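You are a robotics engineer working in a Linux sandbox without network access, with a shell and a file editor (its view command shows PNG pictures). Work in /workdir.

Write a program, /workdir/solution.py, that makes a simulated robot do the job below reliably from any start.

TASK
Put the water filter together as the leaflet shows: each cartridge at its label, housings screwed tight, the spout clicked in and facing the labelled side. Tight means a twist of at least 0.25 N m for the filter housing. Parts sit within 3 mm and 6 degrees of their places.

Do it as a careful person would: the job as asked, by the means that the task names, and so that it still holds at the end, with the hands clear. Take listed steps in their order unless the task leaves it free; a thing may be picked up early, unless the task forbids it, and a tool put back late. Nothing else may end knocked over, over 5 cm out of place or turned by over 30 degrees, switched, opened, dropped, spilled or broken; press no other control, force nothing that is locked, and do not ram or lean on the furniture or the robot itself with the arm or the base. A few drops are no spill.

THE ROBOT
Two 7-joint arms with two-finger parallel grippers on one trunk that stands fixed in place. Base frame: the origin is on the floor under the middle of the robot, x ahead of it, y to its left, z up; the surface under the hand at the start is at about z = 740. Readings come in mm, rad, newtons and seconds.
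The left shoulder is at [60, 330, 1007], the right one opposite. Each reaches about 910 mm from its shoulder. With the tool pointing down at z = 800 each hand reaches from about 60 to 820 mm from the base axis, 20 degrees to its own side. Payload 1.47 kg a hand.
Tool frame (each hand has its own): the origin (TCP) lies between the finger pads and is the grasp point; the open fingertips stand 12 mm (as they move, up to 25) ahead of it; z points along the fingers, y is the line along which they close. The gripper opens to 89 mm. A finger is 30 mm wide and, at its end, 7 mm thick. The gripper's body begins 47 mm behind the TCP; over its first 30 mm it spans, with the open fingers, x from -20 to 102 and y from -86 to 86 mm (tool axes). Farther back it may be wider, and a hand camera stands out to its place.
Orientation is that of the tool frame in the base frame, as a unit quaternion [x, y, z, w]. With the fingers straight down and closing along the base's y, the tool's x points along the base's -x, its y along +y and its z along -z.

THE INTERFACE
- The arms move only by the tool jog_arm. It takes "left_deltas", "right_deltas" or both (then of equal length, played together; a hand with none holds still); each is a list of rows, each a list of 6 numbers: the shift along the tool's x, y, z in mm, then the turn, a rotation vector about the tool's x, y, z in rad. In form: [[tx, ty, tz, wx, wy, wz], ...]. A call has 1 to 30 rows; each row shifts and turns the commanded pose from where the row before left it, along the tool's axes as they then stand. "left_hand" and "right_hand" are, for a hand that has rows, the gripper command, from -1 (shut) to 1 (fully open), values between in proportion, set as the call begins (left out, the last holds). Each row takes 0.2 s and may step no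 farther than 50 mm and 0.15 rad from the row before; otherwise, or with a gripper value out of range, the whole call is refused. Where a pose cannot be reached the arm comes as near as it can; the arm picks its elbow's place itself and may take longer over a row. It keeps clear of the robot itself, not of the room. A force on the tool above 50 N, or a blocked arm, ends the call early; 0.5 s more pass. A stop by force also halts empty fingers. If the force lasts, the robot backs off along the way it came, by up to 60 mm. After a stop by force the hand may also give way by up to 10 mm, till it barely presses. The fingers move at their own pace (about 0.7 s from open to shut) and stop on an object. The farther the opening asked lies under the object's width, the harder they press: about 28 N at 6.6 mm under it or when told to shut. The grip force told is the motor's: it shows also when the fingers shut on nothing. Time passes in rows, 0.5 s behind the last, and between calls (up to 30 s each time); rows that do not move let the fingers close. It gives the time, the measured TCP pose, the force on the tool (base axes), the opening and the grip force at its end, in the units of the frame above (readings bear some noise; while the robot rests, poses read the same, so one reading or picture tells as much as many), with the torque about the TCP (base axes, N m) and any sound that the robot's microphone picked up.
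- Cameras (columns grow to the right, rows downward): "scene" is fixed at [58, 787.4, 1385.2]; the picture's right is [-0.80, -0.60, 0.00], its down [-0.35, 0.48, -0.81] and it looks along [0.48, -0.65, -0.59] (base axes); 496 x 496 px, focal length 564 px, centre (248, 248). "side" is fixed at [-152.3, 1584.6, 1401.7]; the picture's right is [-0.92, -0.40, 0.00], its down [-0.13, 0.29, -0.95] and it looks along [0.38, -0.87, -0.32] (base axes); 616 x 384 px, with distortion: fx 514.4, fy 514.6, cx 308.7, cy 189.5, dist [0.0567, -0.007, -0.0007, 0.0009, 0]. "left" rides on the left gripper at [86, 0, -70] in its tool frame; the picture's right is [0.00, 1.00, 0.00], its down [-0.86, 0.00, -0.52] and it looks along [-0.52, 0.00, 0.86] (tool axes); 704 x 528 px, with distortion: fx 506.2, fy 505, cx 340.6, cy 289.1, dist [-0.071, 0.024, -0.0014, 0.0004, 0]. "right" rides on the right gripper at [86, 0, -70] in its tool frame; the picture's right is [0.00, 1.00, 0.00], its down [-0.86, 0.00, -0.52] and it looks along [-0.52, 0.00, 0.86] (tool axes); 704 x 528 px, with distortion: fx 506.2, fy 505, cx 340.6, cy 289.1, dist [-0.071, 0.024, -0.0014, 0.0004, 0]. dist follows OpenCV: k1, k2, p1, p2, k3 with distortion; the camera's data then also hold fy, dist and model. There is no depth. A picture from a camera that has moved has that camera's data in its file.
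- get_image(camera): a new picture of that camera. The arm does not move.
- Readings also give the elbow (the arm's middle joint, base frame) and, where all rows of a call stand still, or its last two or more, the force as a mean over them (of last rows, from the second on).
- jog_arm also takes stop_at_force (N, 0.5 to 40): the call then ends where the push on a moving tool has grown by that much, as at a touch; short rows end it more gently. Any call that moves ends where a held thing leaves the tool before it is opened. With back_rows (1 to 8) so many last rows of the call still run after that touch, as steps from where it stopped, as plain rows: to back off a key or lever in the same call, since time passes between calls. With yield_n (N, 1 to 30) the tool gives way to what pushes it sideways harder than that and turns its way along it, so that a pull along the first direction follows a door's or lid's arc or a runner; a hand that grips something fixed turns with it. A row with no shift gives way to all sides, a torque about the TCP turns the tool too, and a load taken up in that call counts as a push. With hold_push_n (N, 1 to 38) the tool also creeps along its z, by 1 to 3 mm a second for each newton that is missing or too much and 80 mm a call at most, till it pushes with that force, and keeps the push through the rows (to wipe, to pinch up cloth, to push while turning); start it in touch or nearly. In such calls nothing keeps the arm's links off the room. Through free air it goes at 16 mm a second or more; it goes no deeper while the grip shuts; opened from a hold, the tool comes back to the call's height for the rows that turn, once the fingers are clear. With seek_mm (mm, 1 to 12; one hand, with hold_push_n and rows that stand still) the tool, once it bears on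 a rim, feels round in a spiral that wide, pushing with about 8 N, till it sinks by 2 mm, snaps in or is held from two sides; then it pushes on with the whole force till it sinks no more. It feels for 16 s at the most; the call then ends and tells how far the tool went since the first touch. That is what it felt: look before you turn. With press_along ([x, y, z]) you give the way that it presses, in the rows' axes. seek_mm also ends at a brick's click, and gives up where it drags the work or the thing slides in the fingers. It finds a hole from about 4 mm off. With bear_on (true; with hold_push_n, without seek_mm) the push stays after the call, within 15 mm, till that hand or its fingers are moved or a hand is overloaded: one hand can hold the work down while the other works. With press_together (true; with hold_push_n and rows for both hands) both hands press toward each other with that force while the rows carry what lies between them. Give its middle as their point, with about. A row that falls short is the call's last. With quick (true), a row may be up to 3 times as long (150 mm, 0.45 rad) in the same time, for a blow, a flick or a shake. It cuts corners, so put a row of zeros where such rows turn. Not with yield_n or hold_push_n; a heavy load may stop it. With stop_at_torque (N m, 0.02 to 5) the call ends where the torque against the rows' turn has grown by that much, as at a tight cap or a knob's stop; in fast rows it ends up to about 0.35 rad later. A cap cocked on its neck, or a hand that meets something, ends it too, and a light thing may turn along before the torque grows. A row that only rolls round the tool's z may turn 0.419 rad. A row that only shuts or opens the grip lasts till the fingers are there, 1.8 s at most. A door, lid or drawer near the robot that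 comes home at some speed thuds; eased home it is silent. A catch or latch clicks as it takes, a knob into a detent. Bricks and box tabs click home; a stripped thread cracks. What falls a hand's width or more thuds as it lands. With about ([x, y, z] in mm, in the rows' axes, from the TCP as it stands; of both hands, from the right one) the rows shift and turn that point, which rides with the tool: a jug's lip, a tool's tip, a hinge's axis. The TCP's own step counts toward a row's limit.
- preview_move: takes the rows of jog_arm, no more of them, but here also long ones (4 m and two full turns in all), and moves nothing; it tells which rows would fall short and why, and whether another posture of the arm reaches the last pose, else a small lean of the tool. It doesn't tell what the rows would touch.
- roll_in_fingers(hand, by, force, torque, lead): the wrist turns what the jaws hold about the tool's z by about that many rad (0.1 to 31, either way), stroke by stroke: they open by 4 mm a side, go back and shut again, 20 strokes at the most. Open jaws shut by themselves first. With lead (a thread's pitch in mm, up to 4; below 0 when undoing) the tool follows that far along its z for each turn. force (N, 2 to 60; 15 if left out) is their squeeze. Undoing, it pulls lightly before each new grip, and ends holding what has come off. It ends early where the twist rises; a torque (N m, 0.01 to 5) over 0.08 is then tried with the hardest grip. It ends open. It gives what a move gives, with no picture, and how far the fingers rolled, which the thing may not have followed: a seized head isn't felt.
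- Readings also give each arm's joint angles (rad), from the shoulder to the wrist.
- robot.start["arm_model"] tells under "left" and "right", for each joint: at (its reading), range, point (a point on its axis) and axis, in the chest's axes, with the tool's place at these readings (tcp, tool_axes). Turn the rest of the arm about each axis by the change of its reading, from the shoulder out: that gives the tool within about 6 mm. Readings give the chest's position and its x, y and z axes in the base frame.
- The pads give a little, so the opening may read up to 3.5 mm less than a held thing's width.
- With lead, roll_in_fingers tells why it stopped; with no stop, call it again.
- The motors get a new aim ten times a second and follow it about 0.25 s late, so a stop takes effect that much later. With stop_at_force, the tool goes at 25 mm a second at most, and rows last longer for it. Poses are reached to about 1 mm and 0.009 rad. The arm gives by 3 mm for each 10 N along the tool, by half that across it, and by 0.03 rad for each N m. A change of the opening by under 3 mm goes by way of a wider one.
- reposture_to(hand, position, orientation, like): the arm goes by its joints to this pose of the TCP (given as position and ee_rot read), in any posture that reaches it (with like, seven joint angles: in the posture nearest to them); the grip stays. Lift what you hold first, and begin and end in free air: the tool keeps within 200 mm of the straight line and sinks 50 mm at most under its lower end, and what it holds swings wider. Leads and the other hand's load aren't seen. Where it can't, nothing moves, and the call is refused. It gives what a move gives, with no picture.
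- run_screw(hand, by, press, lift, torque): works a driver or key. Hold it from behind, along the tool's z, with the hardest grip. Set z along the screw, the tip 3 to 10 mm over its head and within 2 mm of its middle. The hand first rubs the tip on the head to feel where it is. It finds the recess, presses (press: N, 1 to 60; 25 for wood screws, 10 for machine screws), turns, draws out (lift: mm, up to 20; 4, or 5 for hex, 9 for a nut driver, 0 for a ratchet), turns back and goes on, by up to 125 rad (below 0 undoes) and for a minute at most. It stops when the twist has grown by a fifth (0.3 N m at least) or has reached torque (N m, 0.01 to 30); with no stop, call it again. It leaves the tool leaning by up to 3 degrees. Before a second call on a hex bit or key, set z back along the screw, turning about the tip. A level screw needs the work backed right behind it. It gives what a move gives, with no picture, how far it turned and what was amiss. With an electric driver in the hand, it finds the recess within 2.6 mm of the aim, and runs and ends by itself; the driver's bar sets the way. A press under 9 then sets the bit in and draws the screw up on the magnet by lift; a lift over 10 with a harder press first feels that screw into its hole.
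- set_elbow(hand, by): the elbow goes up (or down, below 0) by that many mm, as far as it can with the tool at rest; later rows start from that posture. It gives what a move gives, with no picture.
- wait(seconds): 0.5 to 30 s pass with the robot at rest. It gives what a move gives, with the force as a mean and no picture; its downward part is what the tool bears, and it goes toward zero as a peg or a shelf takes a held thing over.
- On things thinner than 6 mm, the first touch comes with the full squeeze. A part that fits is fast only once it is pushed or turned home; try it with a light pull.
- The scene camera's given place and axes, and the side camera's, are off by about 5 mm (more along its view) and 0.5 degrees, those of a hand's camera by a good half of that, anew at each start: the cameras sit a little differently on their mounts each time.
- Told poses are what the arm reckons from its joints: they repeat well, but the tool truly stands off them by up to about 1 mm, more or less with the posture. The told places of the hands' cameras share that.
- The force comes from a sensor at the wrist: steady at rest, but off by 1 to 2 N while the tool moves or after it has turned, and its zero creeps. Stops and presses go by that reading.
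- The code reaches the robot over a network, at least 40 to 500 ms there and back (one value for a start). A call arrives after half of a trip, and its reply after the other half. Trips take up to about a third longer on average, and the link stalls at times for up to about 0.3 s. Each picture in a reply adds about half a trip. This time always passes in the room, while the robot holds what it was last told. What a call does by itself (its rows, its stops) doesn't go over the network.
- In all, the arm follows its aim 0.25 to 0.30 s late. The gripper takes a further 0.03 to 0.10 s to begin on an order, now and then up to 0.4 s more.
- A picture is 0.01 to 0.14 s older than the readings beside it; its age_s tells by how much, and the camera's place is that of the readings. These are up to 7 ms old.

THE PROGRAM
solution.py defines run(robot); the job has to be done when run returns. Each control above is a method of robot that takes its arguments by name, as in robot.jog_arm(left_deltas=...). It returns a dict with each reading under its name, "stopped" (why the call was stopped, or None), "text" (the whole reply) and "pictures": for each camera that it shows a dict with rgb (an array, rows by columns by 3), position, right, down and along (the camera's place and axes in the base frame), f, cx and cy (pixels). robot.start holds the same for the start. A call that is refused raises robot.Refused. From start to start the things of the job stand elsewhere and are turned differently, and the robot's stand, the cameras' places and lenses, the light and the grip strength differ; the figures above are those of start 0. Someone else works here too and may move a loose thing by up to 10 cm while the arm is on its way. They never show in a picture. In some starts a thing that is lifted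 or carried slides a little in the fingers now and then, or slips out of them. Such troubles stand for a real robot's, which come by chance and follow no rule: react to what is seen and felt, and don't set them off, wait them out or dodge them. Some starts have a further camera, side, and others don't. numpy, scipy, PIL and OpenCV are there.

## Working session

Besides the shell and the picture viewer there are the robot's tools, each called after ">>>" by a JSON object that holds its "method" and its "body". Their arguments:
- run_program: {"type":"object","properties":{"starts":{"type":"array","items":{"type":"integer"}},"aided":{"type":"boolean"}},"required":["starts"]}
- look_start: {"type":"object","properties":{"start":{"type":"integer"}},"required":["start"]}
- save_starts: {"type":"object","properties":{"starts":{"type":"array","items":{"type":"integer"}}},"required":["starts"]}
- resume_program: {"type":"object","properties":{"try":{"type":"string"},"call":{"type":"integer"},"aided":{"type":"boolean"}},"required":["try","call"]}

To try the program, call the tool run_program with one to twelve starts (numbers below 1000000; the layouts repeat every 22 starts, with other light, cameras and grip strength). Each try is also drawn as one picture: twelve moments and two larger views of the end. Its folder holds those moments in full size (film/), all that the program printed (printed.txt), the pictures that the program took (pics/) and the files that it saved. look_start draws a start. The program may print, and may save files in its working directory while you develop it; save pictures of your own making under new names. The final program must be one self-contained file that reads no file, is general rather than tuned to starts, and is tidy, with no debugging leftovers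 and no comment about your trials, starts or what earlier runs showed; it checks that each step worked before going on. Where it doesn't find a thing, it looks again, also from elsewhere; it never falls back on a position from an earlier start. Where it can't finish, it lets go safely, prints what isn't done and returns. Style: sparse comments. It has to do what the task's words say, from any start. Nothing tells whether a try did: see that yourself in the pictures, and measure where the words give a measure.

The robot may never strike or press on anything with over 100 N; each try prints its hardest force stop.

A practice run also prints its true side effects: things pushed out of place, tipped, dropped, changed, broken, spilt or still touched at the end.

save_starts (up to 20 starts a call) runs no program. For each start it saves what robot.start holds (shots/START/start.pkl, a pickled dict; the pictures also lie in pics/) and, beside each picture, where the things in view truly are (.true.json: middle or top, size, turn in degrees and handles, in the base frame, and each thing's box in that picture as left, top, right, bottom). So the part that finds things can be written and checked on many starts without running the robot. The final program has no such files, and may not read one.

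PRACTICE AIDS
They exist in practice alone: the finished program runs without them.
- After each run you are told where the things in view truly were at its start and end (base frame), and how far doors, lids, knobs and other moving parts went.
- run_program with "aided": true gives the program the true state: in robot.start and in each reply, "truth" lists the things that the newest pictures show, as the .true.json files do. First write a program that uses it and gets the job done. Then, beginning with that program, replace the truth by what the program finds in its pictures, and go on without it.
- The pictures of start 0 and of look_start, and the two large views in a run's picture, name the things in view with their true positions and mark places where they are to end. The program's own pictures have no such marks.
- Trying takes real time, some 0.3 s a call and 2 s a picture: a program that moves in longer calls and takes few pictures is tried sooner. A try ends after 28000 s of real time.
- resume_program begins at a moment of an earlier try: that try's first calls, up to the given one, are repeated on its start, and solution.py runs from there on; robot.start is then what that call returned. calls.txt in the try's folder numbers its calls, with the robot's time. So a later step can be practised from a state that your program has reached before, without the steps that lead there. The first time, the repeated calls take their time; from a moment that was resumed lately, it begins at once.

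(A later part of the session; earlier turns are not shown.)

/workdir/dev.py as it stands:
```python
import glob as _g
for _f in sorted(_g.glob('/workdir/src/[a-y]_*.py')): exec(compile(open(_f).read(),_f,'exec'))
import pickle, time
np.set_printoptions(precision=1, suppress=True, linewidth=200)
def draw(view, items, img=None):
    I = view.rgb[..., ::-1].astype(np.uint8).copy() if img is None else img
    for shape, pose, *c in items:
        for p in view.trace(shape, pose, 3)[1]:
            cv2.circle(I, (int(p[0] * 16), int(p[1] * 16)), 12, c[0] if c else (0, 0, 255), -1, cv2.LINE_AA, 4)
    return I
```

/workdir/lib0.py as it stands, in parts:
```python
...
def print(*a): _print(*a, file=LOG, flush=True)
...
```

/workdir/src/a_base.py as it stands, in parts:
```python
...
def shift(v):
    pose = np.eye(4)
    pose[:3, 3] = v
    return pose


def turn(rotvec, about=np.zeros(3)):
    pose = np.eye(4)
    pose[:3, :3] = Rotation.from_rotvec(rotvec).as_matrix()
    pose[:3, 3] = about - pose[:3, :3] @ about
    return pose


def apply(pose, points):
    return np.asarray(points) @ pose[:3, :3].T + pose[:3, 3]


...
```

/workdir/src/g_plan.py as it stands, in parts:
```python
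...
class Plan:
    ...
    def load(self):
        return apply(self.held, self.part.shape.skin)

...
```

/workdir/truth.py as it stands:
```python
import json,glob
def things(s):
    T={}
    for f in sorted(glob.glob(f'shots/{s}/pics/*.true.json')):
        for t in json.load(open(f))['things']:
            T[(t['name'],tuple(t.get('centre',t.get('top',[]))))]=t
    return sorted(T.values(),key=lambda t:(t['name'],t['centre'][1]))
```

```bash
cd /workdir && cat src/c_vision.py src/d_kinds.py
```

```text
# ---------------------------------------------------------------- vision

OPEN = 88.8


def fingertip(opening):
    """How far the fingertips stand ahead of the TCP; they swing on 55 mm links."""
    return np.sqrt(55**2 - (35.5 - (OPEN - opening) / 2) ** 2) - 30


@cache
def finger_points(opening):
    """Points on the finger at +y, in the tool frame."""
    sections = ((0, 8), (6, 9), (14, 10), (22, 13), (32, 15), (44, 24), (60, 40))
    return np.vstack([lattice(np.linspace(-15.5, 15.5, 5), (opening / 2, opening / 2 + thick),
                              [fingertip(opening) - back]) for back, thick in sections])


class Fingers:
    """The outline of the open fingers in the hand's own camera."""

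    LINES = (((-10, 44.4, 11), (11, 44.4, 11)), ((-14.8, 44.4, 4), (-15.9, 44.4, -10)),
             ((16, 50.8, 9), (16, 50.8, -4)), ((16, 51.7, -9), (16, 51.8, -20)),
             ((14.2, 47.2, 11.2), (14.2, 50, 11.2)))

    def __init__(self, opening):
        self.offset = 0, (opening - OPEN) / 2, fingertip(opening) - fingertip(OPEN)

    def outline(self, eye, spacing):
        lines = [np.add(line, self.offset) * (1, side, 1) for line in self.LINES for side in (1, -1)]
        return (np.vstack([np.linspace(a, b, 8) for a, b in lines]),
                np.repeat([unit(b - a) for a, b in lines], 8, axis=0))


class SpoutBody:
    """The rings of the spout's body as the holding hand sees them; the chrome tube has no sure edges."""

    RINGS = ((10, 52, -0.7), (6.4, 58, 0), (10, 22, 0.2))

    def outline(self, eye, spacing):
        spokes = ring(64)
        arcs = [(spokes[spokes @ unit(eye * (1, 1, 0)) > hidden], r, z) for r, z, hidden in self.RINGS]
        return np.vstack([arc * r + z * Z for arc, r, z in arcs]), np.vstack([np.cross(Z, arc[0]) for arc in arcs])


def camera_pose(picture):
    axes = np.c_[picture["right"], picture["down"], picture["along"]]
    return shift(picture["position"]) @ turn(rotvec_of(axes))


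class View:
    """A picture of a hand camera, with the poses of the camera and its tool."""

    def __init__(self, picture, pose, tool, opening=None, white=None):
        self.picture, self.pose, self.tool, self.eye = picture, pose, tool, pose[:3, 3]
        self.focal = np.array([picture["f"], picture.get("fy", picture["f"])])
        self.centre = np.array([picture["cx"], picture["cy"]])
        self.lens = picture.get("dist", np.zeros(5))
        self.rgb, self.tints = picture["rgb"], {}
        if white is not None:
            self.white = white
        self.open = np.zeros(self.rgb.shape[:2], np.uint8)
        self.open[5:-5, 5:-5] = 1
        for side in () if opening is None else (1, -1):
            finger = self.project(apply(tool, finger_points(opening) * (1, side, 1)))
            hull = cv2.convexHull(finger.astype(np.int32))
            cv2.fillConvexPoly(self.open, hull, 0)
            cv2.polylines(self.open, [hull], True, 0, 9)

    def project(self, points):
        local = (points - self.eye) @ self.pose[:3, :3]
        x, y = np.moveaxis((local[..., :2] / local[..., 2:].clip(1)).clip(-1.5, 1.5), -1, 0)
        k1, k2, p1, p2, k3 = self.lens
        r2 = x * x + y * y
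        radial = 1 + r2 * (k1 + r2 * (k2 + r2 * k3)) + 2 * p1 * y + 2 * p2 * x
        return np.stack([x * radial + p2 * r2, y * radial + p1 * r2], -1) * self.focal + self.centre

    def index(self, pixels):
        rows, columns = self.open.shape
        pixels = np.rint(pixels).astype(int)
        return pixels[..., 1].clip(0, rows - 1), pixels[..., 0].clip(0, columns - 1)

    def unhidden(self, points, things):
        shown = np.ones(len(points), bool)
        for thing in things:
            back = inv(thing.pose)
            shown &= ~thing.shape.hides(apply(back, points), apply(back, self.eye), 1)
        return shown

    def trace(self, shape, pose, spacing, others=()):
        """The shape's visible edge points, with their pixels and their normals in the picture."""
        points, tangents = shape.outline(apply(inv(pose), self.eye), spacing)
        points, tangents = apply(pose, points), tangents @ pose[:3, :3].T
        shown = self.unhidden(points, others)
        points, tangents = points[shown], tangents[shown]
        pixels = self.project(points)
        return points, pixels, unit(self.project(points + 0.1 * tangents) - pixels)[:, ::-1] * (1, -1)

    def exposure(self, thing, others):
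        """The share of a thing's outline that is in sight."""
        pixels = self.trace(thing.shape, thing.pose, 4, others)[1]
        return self.open[self.index(pixels)].sum() / len(self.trace(thing.shape, thing.pose, 4)[1])

    def cover(self, things):
        """A mask of the pixels that these things take up."""
        mask = np.zeros_like(self.open)
        for thing in things:
            for piece in thing.shape.pieces:
                cv2.fillConvexPoly(mask, cv2.convexHull(self.project(apply(thing.pose, piece)).astype(np.int32)), 1)
        return cv2.dilate(mask, np.ones((5, 5)))

    @property
    def tones(self):
        red, green, blue = cv2.split(np.log(cv2.GaussianBlur(np.float32(self.rgb), (0, 0), 1.3) + 4))
        return np.dstack([red - green, blue - green, green])

    @cached_property
    def brightest(self):
        tones = self.tones[::4, ::4][self.rgb[::4, ::4].max(2) < 250]
        return np.median(tones[tones[:, 2] >= np.percentile(tones[:, 2], 85)], 0)

    @cached_property
    def white(self):
        return self.brightest[:2]

    @property
    def colour(self):
        """Logs of red/green, of blue/green and of brightness, each against white."""
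        return self.tones - np.float32([*self.white, self.brightest[2]])

    def tint(self, test):
        """A mask of the pixels whose colour passes the test."""
        if test not in self.tints:
            self.tints[test] = np.uint8(test(*cv2.split(self.colour)))
        return self.tints[test]

    def gradients(self, blur):
        image = cv2.GaussianBlur(np.log(np.float32(self.rgb) + 25), (0, 0), blur)
        return [cv2.Sobel(image, -1, *way, scale=1000) for way in ((1, 0), (0, 1))]

    @cached_property
    def slopes(self):
        return np.int16(self.gradients(0.9))

    @cached_property
    def grain(self):
        return max(float(np.median(norm(self.slopes[0, ::3, ::3], axis=2))), 24)

    @cached_property
    def edge_maps(self):
        """For eight directions, how surely (in percent) a sharp edge lies near each pixel."""
        (gx, gy), (wide_x, wide_y) = np.float32(self.slopes), self.gradients(3.5)
        maps = []
        for c, s, _ in ring(16)[:8].astype(np.float32):
            edge = length(c * gx + s * gy) - 1.5 * length(c * gy - s * gx) - 0.7 * length(c * wide_x + s * wide_y)
            edge = cv2.blur(edge.clip(0), (3, 3))
            edge = np.uint8(100.5 * edge**2 / (edge**2 + (1.5 * self.grain) ** 2))
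            maps.append(cv2.blur(cv2.dilate(edge, np.ones((3, 3))), (5, 5)))
        return np.array(maps)

    @cached_property
    def busy(self):
        """A mask of the pixels that have an edge nearby."""
        return self.open * cv2.dilate(self.open * (self.edge_maps.max(0) > 40), np.ones((81, 81)))

    def edge_profiles(self, pixels, normals, offsets):
        """The strength of edges that cross each normal, at the given offsets along it."""
        at = (pixels[:, None] + normals[:, None] * offsets[:, None]).astype(np.float32)
        sideways = (normals[:, None, ::-1] * (1.5, -1.5)).astype(np.float32)
        gx, gy = (sum(np.float32(cv2.remap(g, at + k * sideways, None, cv2.INTER_CUBIC)) for k in (-1, 0, 1)) / 3
                  for g in self.slopes)
        c, s = np.float32(normals.T[:, :, None, None])
        strength = length(c * gx + s * gy) - 1.5 * length(c * gy - s * gx)
        return strength.clip(0) / self.grain * self.open[self.index(at)]


def freedom(shifts, turns=(0, 0, 0), frame=np.eye(4)):
    """Twists that span the given play (mm, degrees) along and about the axes of frame."""
    twists = np.diag(np.r_[shifts, np.multiply(turns, DEG)]) @ np.kron(np.eye(2), frame[:3, :3].T)
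    return twists[twists.any(1)]


def fit(shape, pose, views, play, pivot, others=(), focus=None):
    """Moves pose within play until the outline lies on edges; also gives the share of it that does."""
    rng = np.random.default_rng(0)
    start, state, share = pose, np.zeros(len(play)), 0.0
    for scope in (1, 0.25, 0, 0):
        traces = []
        for view in views:
            points, pixels, normals = view.trace(shape, pose, 2, others)
            shown = view.open[view.index(pixels)] > 0
            moves = play[:, None, :3] + np.cross(play[:, None, 3:], points - pivot - state @ play[:, :3])
            gains = 100 * ((view.project(points + 0.01 * moves) - pixels) * normals).sum(2).T
            if shown.any():
                traces.append((view, points[shown], pixels[shown], normals[shown], gains[shown]))
        if sum(len(t[1]) for t in traces) < 20:
            return pose, 0.0
        points, gains = np.vstack([t[1] for t in traces]), np.vstack([t[4] for t in traces])
        span = int(min(70, 4 + 1.5 * scope * norm(gains, axis=1).max()))
        offsets = np.arange(-span, span + 0.25, 0.5)
        strength = np.vstack([t[0].edge_profiles(t[2], t[3], offsets) for t in traces])
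        peaks = np.where(strength >= maximum_filter1d(strength, 7), strength, 0)
        peaks = (peaks - 1.5).clip(0) / (peaks + 3)
        peaks[:, [0, -1]] = 0
        rows = np.arange(len(points))
        weight = np.ones(len(points)) if focus is None else np.where(norm((points - focus)[:, :2], axis=1) < 35, 1, 0.2)

        steps, reach = np.zeros((1, len(play))), 0.6 * scope * np.median(norm(gains, axis=1))
        while reach > 0.6:
            blur = max(1.5, 0.3 * reach)
            near = gaussian_filter1d(maximum_filter1d(peaks, int(blur) | 1), blur)
            spread = np.linalg.cholesky(inv(gains.T @ gains * len(play) / len(gains) / reach**2 + np.eye(len(play))))
            tries = np.vstack([steps, rng.choice(steps, 1500) + rng.normal(size=(1500, len(play))) @ spread.T * 1.5])
            at = np.rint(2 * (tries @ gains.T + span)).astype(int).clip(0, len(offsets) - 1)
            steps = tries[np.argsort(near[rows, at] @ weight / (1 + 0.02 * ((state + tries) ** 2).sum(1)))[-12:]]
            reach *= 0.6
        step = steps[-1]

        at = np.argmax(peaks * np.exp(-((offsets - (gains @ step)[:, None]) / 2) ** 2), 1).clip(1, len(offsets) - 2)
        before, top, after = (strength[rows, at + k] for k in (-1, 0, 1))
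        seen = offsets[at] + (0.25 * (after - before) / (2 * top - before - after).clip(1e-6)).clip(-0.25, 0.25)
        for _ in range(5):
            trust = 0.3 * weight * peaks[rows, at] / (1 + ((seen - gains @ step) / 1.5) ** 2) ** 2
            step = np.linalg.solve((gains.T * trust) @ gains + 4 * np.eye(len(play)), gains.T @ (trust * seen) - 4 * state)
        share = np.average((abs(seen - gains @ step) < 1.5) & (peaks[rows, at] > 0.15), weights=weight)
        state = state + step
        twist = state @ play
        pose = shift(twist[:3]) @ turn(twist[3:], pivot) @ start
    return pose, share


def scan(kind, rests, views, low, high, floor, known):
    """Scored poses, best first, at which a part of this kind may rest between two corners of the table."""
    pitch, tile = 4, 15
    xs, ys = (np.arange(low[i], high[i], pitch) for i in (0, 1))
    places = lattice(xs, ys, [0])
    places[:, 2] = floor(places)
    places = places.reshape(len(xs), len(ys), 3)
    test, core = kind.tint if rests[0][2, 2] > 0.99 else kind.lying_tint or kind.tint
    tints = [view.tint(test) * (view.busy > view.cover(known)) for view in views]

    @cache
    def tinted_at(height):
        spots = [view.index(view.project(places + height * Z)) for view in views]
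        return (sum(tint[at] for tint, at in zip(tints, spots))
                / (0.2 + sum(view.open[at] for view, at in zip(views, spots))))

    leads = []
    for rest in rests:
        tinted = np.mean([np.roll(tinted_at(round(z)), (-round(x / pitch), -round(y / pitch)), (0, 1))
                          for x, y, z in apply(rest, core)], 0)
        for i, j in np.unique(np.argwhere(tinted > 0.3) // tile, axis=0) * tile:
            window = np.s_[i:i + tile, j:j + tile]
            likely = tinted[window] > 0.3
            leads.append((tinted[window].max(), rest, places[window][likely], tinted[window][likely]))
        if len(leads) > 6000:
            leads = sorted(leads, key=lambda lead: -lead[0])[:5000]

    found = []
    for _, rest, here, tinted in leads:
        pose, moves = shift(here.mean(0)) @ rest, here - here.mean(0)
        edged, shown = 0, 0.3
        for view in views:
            if view.open[view.index(view.project(apply(pose, core)))].any():
                points, _, normals = view.trace(kind.shape, pose, 8)
                way = np.rint(heading(normals.T) * 8 / np.pi).astype(int) % 8
                at = view.index(view.project(points + moves[:, None]))
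                edged = edged + (view.edge_maps[(way, *at)] * view.open[at]).mean(1) / 100
                shown = shown + view.open[at].mean(1)
        score = edged / shown * np.sqrt(tinted)
        found.append((score.max(), shift(here[score.argmax()]) @ rest))
    return sorted(found, key=lambda f: -f[0])


# ---------------------------------------------------------------- parts

LEEWAY = 18
Tint = namedtuple("Tint", "test core")  # a colour, and points of a part that show it


@dataclass
class Hold:
    """A grip on a point of a part: so far behind the fingertips, across this width, asking for this opening."""
    point: tuple
    bite: float
    width: float
    asked: float = 0

    @property
    def opening(self):
        return self.width + LEEWAY


@dataclass(eq=False)
class Kind:
    name: str
    shape: Shape
    middle: float
    tint: Tint
    rests: list  # ways to rest on the floor, upright first
    slants: list = ()  # ways to rest against something
    levels: tuple = (0, 32)  # heights over the floor at which it may do so
    lying_tint: Tint = None
    holds: list = ()
    side_holds: list = ()
    seat: float = 0  # height of its foot over the base's foot when it is put in
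    entry: float = 0  # height over the seat at which it is still free
    slack: float = 0  # height over the seat under which it cannot miss any more
    drop: float = 0  # height over the seat at which it is let go
    sway: tuple = (0.5, 1, 0)  # degrees by which it may turn in the fingers
    yaws: range = range(0, 360, 5)
    proof: float = 0.42  # share of its outline that must be seen
    sure: float = 0.6  # share that ends the search for it


def rest(middle, tilt, height):
    return shift(height * Z) @ turn(tilt * DEG * Y) @ shift(-middle * Z)


def slanted(shape, tilts, rolls=(0,)):
    ways = [turn(tilt * DEG * Y) @ turn(roll * DEG * Z) @ shift(-shape.skin.mean(0)) for tilt, roll in product(tilts, rolls)]
    return [shift(-apply(way, shape.skin)[:, 2].min() * Z) @ way for way in ways]


def is_dark(red, blue, light):
    return (light < -0.75) & (red > -0.11) & (red < 0.3)


def is_pale(red, blue, light):
    return (red > -0.08) & (red < 0.25) & (red - blue > -0.04) & (light > -1)


def is_orange(red, blue, light):
    return (red > 0.22) & (red - blue > 0.45)


def is_blue(red, blue, light):
    return blue - red > 0.35


def is_glassy(red, blue, light):
    return (blue - red > 0) | (red < -0.08)


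def is_bluish_patch(red, blue, light):
    hue = np.uint8((200 * cv2.blur(blue - red, (9, 9)) + 128).clip(0, 240))
    return hue > cv2.medianBlur(hue, 201) + 12


def is_dark_spot(red, blue, light, size=51):
    return (light < -0.85) & (light < cv2.morphologyEx(light, cv2.MORPH_CLOSE, np.ones((size, size))) - 0.45)


def is_by_dark_spot(red, blue, light):
    return cv2.dilate(np.uint8(is_dark_spot(red, blue, light)), np.ones((9, 9)))


def is_by_dark_line(red, blue, light):
    return cv2.dilate(np.uint8(is_dark_spot(red, blue, light, 25)), np.ones((5, 5)))


def cartridge(name, colour):
    return Kind(name + " cartridge", CARTRIDGE, 52.5, Tint(colour, lattice((-9, 9), (-9, 9), (15, 50, 85))),
                rests=[UPRIGHT, rest(52.5, 90, 20.7)], slants=slanted(CARTRIDGE, range(18, 91, 8)),
                holds=[Hold((0, 0, 79), 24, 41.5), Hold((0, 0, 92), 15, 41.5)], side_holds=[Hold((0, 0, 76), 10, 41.5)],
                seat=50, entry=30, slack=10, yaws=range(0, 360, 6))


UPRIGHT = np.eye(4)
SEALS = Kind("seal", SEAL, 2, Tint(is_by_dark_line, 27 * ring(12) + 2 * Z),
             rests=[shift(8 * Z), UPRIGHT], slants=slanted(SEAL, range(0, 73, 9)), levels=(0, 32, 39, 50),
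             holds=[Hold((0, 0, 2), 4.5, 58, 54)],
             seat=32, entry=22, drop=9, sway=(2, 3, 0), proof=0.55, yaws=range(0, 360, 10))
SEDIMENT = cartridge("sediment", is_pale)
CARBON = cartridge("carbon", is_dark)
MINERAL = cartridge("mineral", is_orange)
BUNGS = Kind("bung", BUNG, 14, Tint(is_blue, np.vstack([10 * ring(4) + 14 * Z, 22 * Z])),
             rests=[UPRIGHT, rest(14, 56, 15.3), rest(14, 127, 15), rest(14, 180, 16)],
             slants=slanted(BUNG, (0, 25, 52, 90, 128, 155)),
             holds=[Hold((0, 0, 23), 4.5, 13.9)], side_holds=[Hold((0, 0, 14), 4.5, 33.5)],
             seat=143, entry=24, slack=6, yaws=range(0, 360, 20))
HOUSINGS = Kind("housing", HOUSING, 70, Tint(is_glassy, np.outer((35, 55, 75, 95), Z)),
                lying_tint=Tint(is_bluish_patch, np.outer((30, 55, 85, 110), Z)),
                rests=[UPRIGHT, rest(70, 90, 29.3)], slants=slanted(HOUSING, range(18, 91, 6)),
                holds=[Hold((0, 0, 122), 22, 58), Hold((0, 0, 132), 12, 58)], side_holds=[Hold((0, 0, 100), 17, 57)],
                seat=45.5, entry=138, slack=60)
SPOUTS = Kind("spout", SPOUT, 100, Tint(is_dark_spot, [(75, 0, 139)]),
              lying_tint=Tint(is_by_dark_spot, np.vstack([12 * Z, 37 * Z, spout_line()[12::26], [(75, 0, 139)] * 3])),
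              rests=[shift((-75, 0, 3))] + [rest(100, 92, 8) @ turn(roll * DEG * Z) @ shift(-37 * X) for roll in (90, -90)],
              slants=slanted(SPOUT, range(52, 117, 8), [*range(30, 151, 20), *range(210, 331, 20)]), levels=(0,),
              holds=[Hold((46, 0, 182), 24, 10)], side_holds=[Hold((0, 0, 85), 5, 10)],
              seat=34, entry=32, slack=12, sway=(1, 1, 0.4), proof=0.4, sure=0.47, yaws=range(0, 360, 4))
BASES = Kind("base", BASE, 35, Tint(lambda *colour: 3 * is_orange(*colour), [(x, -48, 16) for x in BOSSES]),
             rests=[UPRIGHT], yaws=range(-150, -29, 2))


@dataclass(eq=False)
class Thing:
    shape: Shape
    pose: np.ndarray
    kind: Kind = None
    examined: bool = False

    @property
    def foot(self):
        return self.pose[:3, 3]

    @property
    def axis(self):
        return self.pose[:3, 2]

    @property
    def middle(self):
        return apply(self.pose, self.kind.middle * Z)

    @property
    def skin(self):
        return apply(self.pose, self.shape.skin)

    @property
    def upright(self):
        return self.axis[2] > 0.9 or self.kind is SEALS

    @property
    def spins(self):
        """Whether it is the same however it is turned about the vertical."""
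        return abs(self.axis[2]) > 0.998 and self.kind not in (SPOUTS, BASES)

    @property
    def rests(self):
        """The ways of resting on the floor, from upright to the one nearest its present one."""
        now = np.argmin([norm((way - self.pose)[2, :3]) for way in self.kind.rests])
        return self.kind.rests[:now + 1]

    @property
    def doubtful(self):
        """Whether views from above are not enough to tell how it rests."""
        propped = abs(np.arccos(self.rests[-1][2, 2]) - np.arccos(min(self.axis[2], 1))) > 4 * DEG
        return not self.examined and (propped or self.kind is SPOUTS or self.kind in (BUNGS, HOUSINGS) and not self.upright)

    @property
    def yaw(self):
        if self.spins or self.upright and self.kind in (SPOUTS, BASES):
            return heading(self.pose[:3, 1]) - np.pi / 2
        return heading(self.axis)

    def play(self, across, up):
        """The ways in which a resting thing may differ from where it is taken to be."""
        if self.kind is SPOUTS:
            sway = (0.4, 0.4, 2) if self.examined else (1.5, 1.5, 5) if self.upright else (6, 3, 4)
        else:
            sway = {SEALS: (3, 3, 0), BASES: (0, 0, across / 5)}.get(self.kind, (0, 0, 0) if self.spins else (0, 3, 5))
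        return freedom((across, across, up), sway, turn(self.yaw * Z))

    def plays(self, across, up):
        return [self.play(across, up), 2 * self.play(1.5 * across, up)]

    def tinted(self, views, others):
        """Whether it shows its colour; a housing has that of whatever is behind it."""
        seen = []
        for view in views if self.kind not in (HOUSINGS, BASES, SPOUTS) else ():
            core = apply(self.pose, self.kind.tint.core)
            at = view.index(view.project(core[view.unhidden(core, others)]))
            seen += list(view.tint(self.kind.tint.test)[at][view.open[at] > 0])
        return not seen or np.mean(seen) > 0.35

    def flipped(self):
        """The same thing, lying with its ends swapped."""
        return replace(self, pose=self.pose @ turn(np.pi * X, self.kind.middle * Z))

    @contextmanager
    def supposed_at(self, pose):
        was, self.pose = self.pose, pose
        yield
        self.pose = was

    def distance(self, points):
        return self.shape.distance(apply(inv(self.pose), points))

    def overlaps(self, other):
        if other.kind is not BASES and norm(self.middle - other.middle) < 25:
            return True
        return min(self.distance(other.skin).min(), other.distance(self.skin).min()) < (-10 if self.kind is SPOUTS else -6)
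```

```bash
cd /workdir && cat py dry.py z_debug.py lg; ls runs | tail -30
```

```text
#!/bin/bash
cd /workdir; rm -f tmp/m.png; PYTHONPATH=/workdir:$PYTHONPATH exec python3 "$@"
"""planner dry run: kinematic robot, perfect vision"""
import dev,sys
from dev import *
from truth import things
def truth_things(T):
    out=[]
    for t in T:
        c=np.array(t['centre'],float); n=t['name']
        kind={'housing seal':SEALS,'sediment cartridge':SEDIMENT,'carbon cartridge':CARBON,'mineral cartridge':MINERAL,'cartridge bung':BUNGS,'filter housing':HOUSINGS,'filter spout':SPOUTS}.get(n)
        if not kind: continue
        if kind is SPOUTS: pose=shift((c[0],c[1],751.5))@turn((t['yaw']-90)*DEG*Z)@shift(-36*X)
        else:
            tilt=t.get('tilt',0); tilt=tilt if tilt>10 else 0
            pose=shift(c)@turn((t['yaw']+(90 if kind is not BUNGS else 0))*DEG*Z)@turn(tilt*DEG*Y)@shift(-{SEALS:2,BUNGS:15,HOUSINGS:72}.get(kind,52.5)*Z)
            if not tilt: pose[:3,:3]=np.eye(3)
            else: pose[2,3]+=0.7
        out.append(Thing(kind.shape,pose,kind))
    return out
class Fake:
    class Refused(Exception): pass
    def __init__(s,n):
        s.start=pickle.load(open(f'shots/{n}/start.pkl','rb')); s.r=dict(s.start); s.wallmin=999; s.rep=0; s.t=0; s.width=0
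    def put(s,h,q):
        a=s.arms[h]; T,_,e=a.chain(q)
        s.r=dict(s.r); s.r[h+'_joint angles']=q; s.r[h+'_position']=T[:3,3]; s.r[h+'_ee_rot']=Rotation.from_matrix(T[:3,:3]).as_quat(); s.r['stopped']=None; s.r['text']=''
        rg=np.array(s.start['arm_model'][h]['range'])
        if ((q<rg[:,0])|(q>rg[:,1])).any(): s.notes.add(f'LIMIT{h[0]}{np.argmax((q<rg[:,0])|(q>rg[:,1]))+1}')
        if q[5]<0.2: s.notes.add('FLIP')
        s.wallmin=min(s.wallmin,e[1]-a.scene.wall)
    def jog_arm(s,**k):
        h='left' if 'left_deltas' in k else 'right'; a=s.arms[h]; q=np.array(s.r[h+'_joint angles']); g=a.aim
        for row in k[h+'_deltas']:
            assert norm(row[:3])<=50 and (norm(row[3:])<=0.15 or norm(row[:5])==0),row
            g=g@shift(row[:3])@turn(row[3:]); q=a.follow(a.follow(q,g),g); s.put(h,q); s.t+=0.2
            if norm((a.chain(q)[0]-g)[:3,3])>5: s.notes.add('SHORT')
        s.t+=0.7
        if h+'_hand' in k: s.r[h+'_opening']=max((k[h+'_hand']+1)*OPEN/2,s.width)
        return s.r
    def reposture_to(s,hand,like,**k): s.put(hand,np.array(like)); s.rep+=1; return s.r
    def preview_move(s,**k): return dict(text='ok')
    def roll_in_fingers(s,**k): return dict(s.r,stopped='torque asked for')
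def ang(T):
    yaw=heading(T[:3,1])-np.pi/2; L=inv(turn(yaw*Z))@T
    return f'{round(yaw/DEG)%360}/{round(np.arctan2(L[0,2],-L[2,2])/DEG)}'
if __name__=='__main__':
  for n in map(int,sys.argv[1:]):
    r=Fake(n%22); job=Job(r); r.arms={a.name:a for a in job.arms}; r.notes=set(); sc=job.scene
    T=[t for k in (n%22,n%22+22) if k<40 for t in things(k)]; T=list({(t['name'],tuple(np.round(np.array(t['centre'])/8))):t for t in T}.values())
    by=[t for t in T if t['name']=='filter base'][0]['centre'][1]
    sc.base=Thing(BASE,shift((593,by,748))@turn(-np.pi/2*Z),BASES); sc.board=Thing(BOARD,shift((613,by,740))@turn(-np.pi/2*Z))
    sc.loose=[]
    for t in truth_things(T):
        if all(norm(t.middle-o.middle)>10 for o in sc.loose): sc.loose.append(t)
    rng=np.random.default_rng(n)
    for t in sc.loose if n>=22 else ():
        if t.kind not in (SEALS,SPOUTS) and rng.random()<0.5:
            was=t.pose; t.pose=shift(np.r_[rng.uniform(-70,70,2),0])@was; t.pose=shift((sc.floor(t.middle[None])-sc.floor(was[None,:3,3]))*Z)@t.pose
            if min(o.distance(t.skin).min() for o in sc.others(t))<20 or t.middle[0]>740 or (t.middle[0]>660 and abs(t.middle[1]-by)<170): t.pose=was
    Arm.look=lambda s:None; Arm.calibrate=lambda s,v:v; sc.refit=job.sight_part=lambda *a,**k:True
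    job.sight_load=lambda v:None; job.in_place=lambda step,*a,**k:job.record(step,step.kind.seat) or True; job.check_grip=lambda:None
    def tell(part):
        for b in (90,180,270): job.view_of(part.middle,part.yaw+b*DEG)
        part.examined=True
    job.examine=tell; job.click=lambda f:True
    op=job.pick; out=[]
    def pick(plan):
        out.append(f"{plan.part.kind.name[:3]}{'' if plan.part.upright else '~'}:{plan.arm.name[0]}{plan.cost:.0f}"+(f"({ang(plan.take)}>{ang(plan.give)})" if plan.cost>5 or not plan.part.upright else '')); r.width=plan.hold.width; op(plan)
    job.pick=pick
    t0=time.time(); nl=len(sc.loose)
    try:
        [a.unwind() for a in job.arms]; job.look_around(VIEWPOINTS[0])
        for step in job.steps:
            job.perform(step)
            if r.notes: out.append('!'+','.join(r.notes)); r.notes=set()
        job.free_hands()
    except Setback as e: out.append('FAIL '+str(e))
    print(n,by,nl,*out,'| wall',round(r.wallmin),'rep',r.rep,'cpu',round(time.time()-t0),flush=True)


# ---------------------------------------------------------------- DEBUG WRAPPER
import pickle as _pk, time as _tm, sys as _sys, traceback as _tb
np.set_printoptions(precision=1, suppress=True, linewidth=220)
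_S = dict(n=0, t=0.0, truth=None, recs=[], log=None, depth=0, wall=999)


def _L(*a):
    print(f"[{_S['n']} {_S['t']:.0f}s]" + ' ' * _S['depth'], *a, file=_S['log'], flush=True)


def _ang(T):
    yaw = heading(T[:3, 1]) - np.pi / 2
    L = inv(turn(yaw * Z)) @ T
    return f'{T[:3, 3]} {round(yaw / DEG) % 360}/{round(np.arctan2(L[0, 2], -L[2, 2]) / DEG)}'


class _Robot:
    def __init__(s, r):
        s.r, s.start, s.Refused = r, r.start, r.Refused

    def __getattr__(s, name):
        def call(**k):
            _S['n'] += 1
            try:
                out = getattr(s.r, name)(**k)
            except s.Refused as e:
                _L('REFUSED', name, e)
                raise
            _S['t'] = out.get('t', _S['t'])
            if name == 'get_image':
                p = out['pictures'][k['camera']]
                p['n'], p['cam'], p['truth'] = _S['n'], k['camera'], out.get('truth')
            elif name == 'preview_move':
                if 'short' in out['text']: _L('preview', out['text'][:200])
            else:
                h = k.get('hand') or ('left' if 'left_deltas' in k else 'right')
                heard = [l for l in out['text'].split('\n') if 'heard' in l]
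                room = out['right_elbow'][1] - _S['job'].scene.wall
                _S['wall'] = min(_S['wall'], room)
                if out['stopped'] or heard or name != 'jog_arm' or h + '_hand' in k and len(k[h + '_deltas']) == 1 or room < 62:
                    _L('.', name, h[0], out[h + '_position'], 'op', out[h + '_opening'], 'F', out[h + '_contact_force'], 'M', np.array(out[h + '_moment']) * 100,
                       (out['stopped'] or '')[:60], *heard, f'room {room:.0f}' if room < 75 else '',
                       [l for l in out['text'].split('\n') if 'rolled' in l] if name == 'roll_in_fingers' else '')
            return out
        return call


def _trace(cls, name, show=lambda *a, **k: ''):
    f = getattr(cls, name)

    def g(self, *a, **k):
        _L(name, show(self, *a, **k))
        _S['depth'] += 1
        t0 = _tm.process_time()
        try:
            return f(self, *a, **k)
        except Setback as e:
            if not getattr(e, 'told', 0):
                e.told = 1
                _L('SETBACK', e, [f'{x.name}:{x.lineno}' for x in _tb.extract_tb(e.__traceback__) if x.name != 'g'])
            raise
        finally:
            _S['depth'] -= 1
            if _tm.process_time() - t0 > 20: _L('cpu', name, round(_tm.process_time() - t0))
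    setattr(cls, name, g)


def _err(thing, pose, truth):
    kind = thing.kind
    if not truth or kind is None: return ''
    c = apply(pose, {SPOUTS: (36, 0, 100.5), BUNGS: (0, 0, 15), HOUSINGS: (0, 0, 72)}.get(kind, (0, 0, kind.middle)))
    T = [t for t in (truth['things'] if isinstance(truth, dict) else truth) if kind.name.split()[0] in t['name'] and (kind is not HOUSINGS or 'seal' not in t['name'])]
    if not T: return 'no truth'
    t = min(T, key=lambda t: norm(c - t['centre']))
    return f"err {c - t['centre']} tilt {t.get('tilt', 0)}" + (f" yaw {t['yaw']}" if kind in (SPOUTS, BASES) or t.get('tilt', 0) > 10 else '')


_fit, _refit = fit, Scene.refit


def fit(*a, **k):
    _S.setdefault('fits', []).append(_fit(*a, **k))
    if _sys._getframe(1).f_code.co_name == '<genexpr>' and not isinstance(a[0], Fingers): _L('end share', round(_S['fits'][-1][1], 2))
    return _S['fits'][-1]


def _vrec(v):
    return dict(pic={k: x for k, x in v.picture.items() if k != 'rgb'}, pose=v.pose, tool=v.tool, opening=v.opening, white=v.white)


def _srec(s):
    return (s.drums, s.sleeves, s.rims, s.tubes, s.slab)


_vinit = View.__init__


def _view(self, picture, pose, tool, opening=None, white=None):
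    _vinit(self, picture, pose, tool, opening, white)
    self.opening = opening


View.__init__ = _view


def refit(self, thing, views, play, focus=None, also=(), **k):
    _S['fits'], before = [], thing.pose
    seen = _refit(self, thing, views, play, focus, also, **k)
    who = [f.name for f in _tb.extract_stack(limit=5)[:-1] if f.name not in ('g', 'track')][-1]
    if k.get('proof') == 0.3: who = 'near'
    if not _S['fits']:
        _L(f"fit#{len(_S['recs'])}", who, thing.kind.name[:4], 'out of sight')
        pose, share = before, 0
    else:
        pose, share = _S['fits'][np.argmax([s - 0.06 * i for i, (_, s) in enumerate(_S['fits'])])]
        at = apply(inv(before), focus) if focus is not None else np.zeros(3)
        _L(f"fit#{len(_S['recs'])}", who, thing.kind.name[:4], 'ok' if seen else 'NO', '/'.join(f'{100 * s:.0f}' for _, s in _S['fits']), 'mv', apply(pose, at) - apply(before, at),
           f'tilt {np.degrees(np.arccos(min(1, pose[2, 2]))):.1f}', f'yaw {Thing(None, pose).yaw / DEG:.1f}' if not Thing(None, pose, thing.kind).spins else '',
           _err(thing, pose, views[-1].picture['truth']))
    _S['recs'].append(dict(kind=thing.kind.name, shape=_srec(thing.shape), before=before, after=pose, share=share, play=play[0], plays=play, focus=focus, who=who, seen=seen,
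                           others=[(_srec(o.shape), o.pose) for o in self.others(thing) + list(also)], views=[_vrec(v) for v in views]))
    return seen


Scene.refit = refit
_sight_load = Job.sight_load


def sight_load(self, view):
    _S['fits'], before = [], view.tool @ self.carrying.held
    part = _sight_load(self, view)
    sh = [s for _, s in _S['fits']]
    _L(f"fit#{len(_S['recs'])}", 'load', part.kind.name[:4], f'{100 * sh[0]:.0f}/{100 * max(sh[1:]):.0f}', 'mv', part.foot - before[:3, 3],
       f'tilt {np.degrees(np.arccos(min(1, part.pose[2, 2]))):.1f}', _err(part, part.pose, view.picture['truth']))
    _S['recs'].append(dict(kind=part.kind.name, shape=_srec(part.shape), before=before, after=part.pose, share=sh[0], play=None, focus=None, who='sight_load', seen=True,
                           others=[], views=[_vrec(view)]))
    return part


Job.sight_load = sight_load
_find = Scene.find


def find(self, kind, views, count, *a):
    t0 = _tm.process_time()
    found = _find(self, kind, views, count, *a)
    truth = [t for v in views for t in (v.picture['truth'] or [])]
    if count:
        _L('find', kind.name, f'{len(found)}/{count}', f'{_tm.process_time() - t0:.0f}s', *[f"{t.middle}{'' if t.spins else f'~{np.degrees(np.arccos(min(1, t.axis[2]))):.0f}'} {_err(t, t.pose, truth)};" for t in found])
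    if kind is BUNGS: _S['recs'].append(dict(survey=[_vrec(v) for v in views], base=self.base.pose, shape=_srec(self.base.shape), board=self.board.pose))
    return found


Scene.find = find
for _n in 'survey', 'free_hands', 'release', 'set_down', 'look_for_base':
    _trace(Job, _n)
for _n in 'perform', 'insert', 'tighten', 'in_place':
    _trace(Job, _n, lambda s, step, *a, **k: step)
_trace(Job, 'examine', lambda s, p: p.kind.name)
_trace(Planner, 'clearing', lambda *a, **k: '')
_trace(Job, 'pick', lambda s, p: f'{p.part.kind.name} {p.arm.name} cost {p.cost:.1f} take {_ang(p.take)} give {_ang(p.give) if p.give is not None else None}')
_jinit = Job.__init__


def _job(self, robot):
    _S['job'] = self
    _jinit(self, robot)


Job.__init__ = _job
_run = run


def run(robot):
    _S['log'] = open('log.txt', 'w')
    try:
        _run(_Robot(robot))
    finally:
        _pk.dump(_S['recs'], open('recs.pkl', 'wb'))
        print('t', round(_S['t']), 'cpu', round(_tm.process_time()), 'calls', _S['n'], 'wall', round(_S['wall']))
#!/bin/bash
# lg run from to : compact log between call numbers
awk -v a=${2:-0} -v b=${3:-99999} '{n=substr($1,2)+0; if(n>=a&&n<=b)print}' /workdir/runs/$1/log.txt | sed -E 's/stopped in row ([0-9]+) \([a-z]+ hand\): the force.*changed/STOP\1/; s/ +/ /g; s/\[ /[/g; s/ \]/]/g; s/jog_arm //; s/, /,/g; s/ tilt 0(\.0)?( |$)/ /g; s/sight_//; s/\. /  /g; s/ +/ /g; s/^\[([0-9]+) ([0-9]+s)\]/\1/' | cut -c1-${4:-170}
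022_start60
022_start61
022_start62
022_start64
022_start69
022_start70
022_start75
022_start77
023_start66
023_start67
023_start68
023_start71
023_start73
023_start76
023_start78
023_start79
024_start64
025_start66
026_start64
027_start68
028_start71
029_start80
029_start81
029_start82
029_start83
029_start84
029_start85
029_start86
029_start87
030_start78
```

```bash
cd /workdir && ls runs/030_start78; cat runs/030_start78/printed.txt | head -30; grep -n "SETBACK\|room" runs/023_start78/log.txt | cut -c1-260 | head -20; cat > tmp/a.py <<'E'
from dev import *
st=pickle.load(open('shots/12/start.pkl','rb'))
m=st['arm_model']['right']
np.set_printoptions(precision=1,suppress=True,linewidth=200)
def pts(angles):
    pose,axes,points=shift(st['chest position']),[],[]
    for change,axis,point in zip(np.array(angles)-m['at'],np.array(m['axis']),np.array(m['point'])):
        axes.append(pose[:3,:3]@axis); points.append(apply(pose,point)); pose=pose@turn(change*axis,point)
    return np.array(points),np.array(axes),apply(pose,m['tcp'])
for q in ([0.73,-0.705,-0.597,2.173,-0.175,1.681,-1.901],m['at']):
    P,A,t=pts(q)
    print(np.c_[P,A*10],t); print('corner',P[4]+A[4]*((P[3]-P[4])@A[4]),'up corner',P[2]+A[2]*((P[3]-P[2])@A[2]))
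E
./py tmp/a.py
```

```text
calls.txt
film
film.png
log.txt
pics
printed.txt
recs.pkl
solution.py
[0.73, -0.705, -0.597, 2.173, -0.175, 1.681, -1.901] [-37.0, -457.1, 1257.9] [ 338.6 -339.3 1085.9] stopped in row 1 (right hand): the arm was blocked (forearm on something outside); the commanded pose is now the measured one [0.113, -0.452, -0.461, 2.047, -0.049, 1.702, -2.473] [ 341.6  449.9 1090.6]
t 0 cpu 2 calls 1 wall 999
23:[44 106s]   SETBACK dropped for practice ['insert:1529', 'travel:1303', '_dropping:1849']
26:[45 107s]   SETBACK the seal has slipped out of the fingers ['set_down:1495', 'travel:1302', 'check_grip:1453']
68:[105 223s]   SETBACK dropped for practice ['insert:1529', 'travel:1303', '_dropping:1849']
71:[106 225s]   SETBACK the seal has slipped out of the fingers ['set_down:1495', 'travel:1302', 'check_grip:1453']
95:[143 306s]   SETBACK the seal is not properly in the fingers ['pick:1472']
154:[227 472s]   SETBACK dropped for practice ['insert:1529', 'travel:1303', '_dropping:1849']
157:[228 474s]   SETBACK the sediment cartridge has slipped out of the fingers ['set_down:1495', 'travel:1302', 'check_grip:1453']
242:[350 707s]   SETBACK dropped for practice ['insert:1529', 'travel:1303', '_dropping:1849']
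245:[351 709s]   SETBACK the bung has slipped out of the fingers ['set_down:1495', 'travel:1302', 'check_grip:1453']
283:[411 820s]   SETBACK dropped for practice ['insert:1529', 'travel:1303', '_dropping:1849']
286:[412 822s]   SETBACK the bung has slipped out of the fingers ['set_down:1495', 'travel:1302', 'check_grip:1453']
371:[546 1057s]   SETBACK dropped for practice ['set_down:1495', 'travel:1303', '_dropping:1849']
374:[547 1059s]   SETBACK the bung has slipped out of the fingers ['set_down:1495', 'travel:1302', 'check_grip:1453']
412:[608 1180s]   SETBACK dropped for practice ['insert:1529', 'travel:1303', '_dropping:1849']
416:[609 1181s]   SETBACK the left arm did not get where it was sent (stopped in row 4 (left hand): the held thing left the tool; the commanded pose is now the measured one) ['set_down:1495', 'travel:1301', 'move:865']
449:[681 1379s]   . jog_arm r [338.5, -339.2, 1085.8] op 88.9 F [-0.6, -0.2, -0.6] M [ 4. -4. -1.] stopped in row 1 (right hand): the arm was blocked (forearm  room 70 
450:[681 1379s]   SETBACK the right arm did not get where it was sent (stopped in row 1 (right hand): the arm was blocked (forearm on something outside); the commanded pose is now the measured one) ['pick:1459', 'travel:1303', '_dropping:1850', 'cruise:870', '
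452:[682 1380s]  . jog_arm l [341.5, 449.3, 1090.6] op 88.9 F [0.5, -0.3, -0.1] M [ 9.  9. -2.]  room 70 
453:[684 1382s]  . jog_arm r [338.4, -339.7, 1085.8] op 88.9 F [-0.4, -0.2, -0.2] M [ 2. -1.  0.]  room 70 
512:[800 1733s]   SETBACK dropped for practice ['insert:1529', 'travel:1303', '_dropping:1849']
[[  59.9 -330.  1007.1    0.     0.    10. ]
 [  59.9 -330.  1007.1   -6.7    7.5    0. ]
 [ -81.6 -456.6 1230.3   -4.8   -4.3    7.6]
 [ -37.3 -456.5 1258.4   -2.3    9.     3.6]
 [ 300.9 -400.  1334.1    9.7    2.5    0.1]
 [ 300.9 -400.  1334.1   -2.4    9.5    2. ]
 [ 359.8 -363.8 1232.    -1.4    1.6   -9.8]] [ 338.  -339.  1085.9]
corner [ -31.1 -484.2 1330.6] up corner [ -81.6 -456.6 1230.3]
[[  59.9 -330.  1007.1    0.     0.    10. ]
 [  59.9 -330.  1007.1   -9.7    2.2    0. ]
 [  21.7 -496.6 1245.1   -1.3   -5.7    8.1]
 [  62.9 -473.5 1267.9   -6.     6.9    3.9]
 [ 342.2 -279.1 1354.4    7.7    6.4    0.4]
 [ 342.2 -279.1 1354.4   -6.4    7.7   -0. ]
 [ 400.6 -230.2 1257.4    0.     0.   -10. ]] [ 400.7 -230.2 1107.6]
corner [  79.9 -498.8 1339.2] up corner [  21.7 -496.6 1245.1]
```

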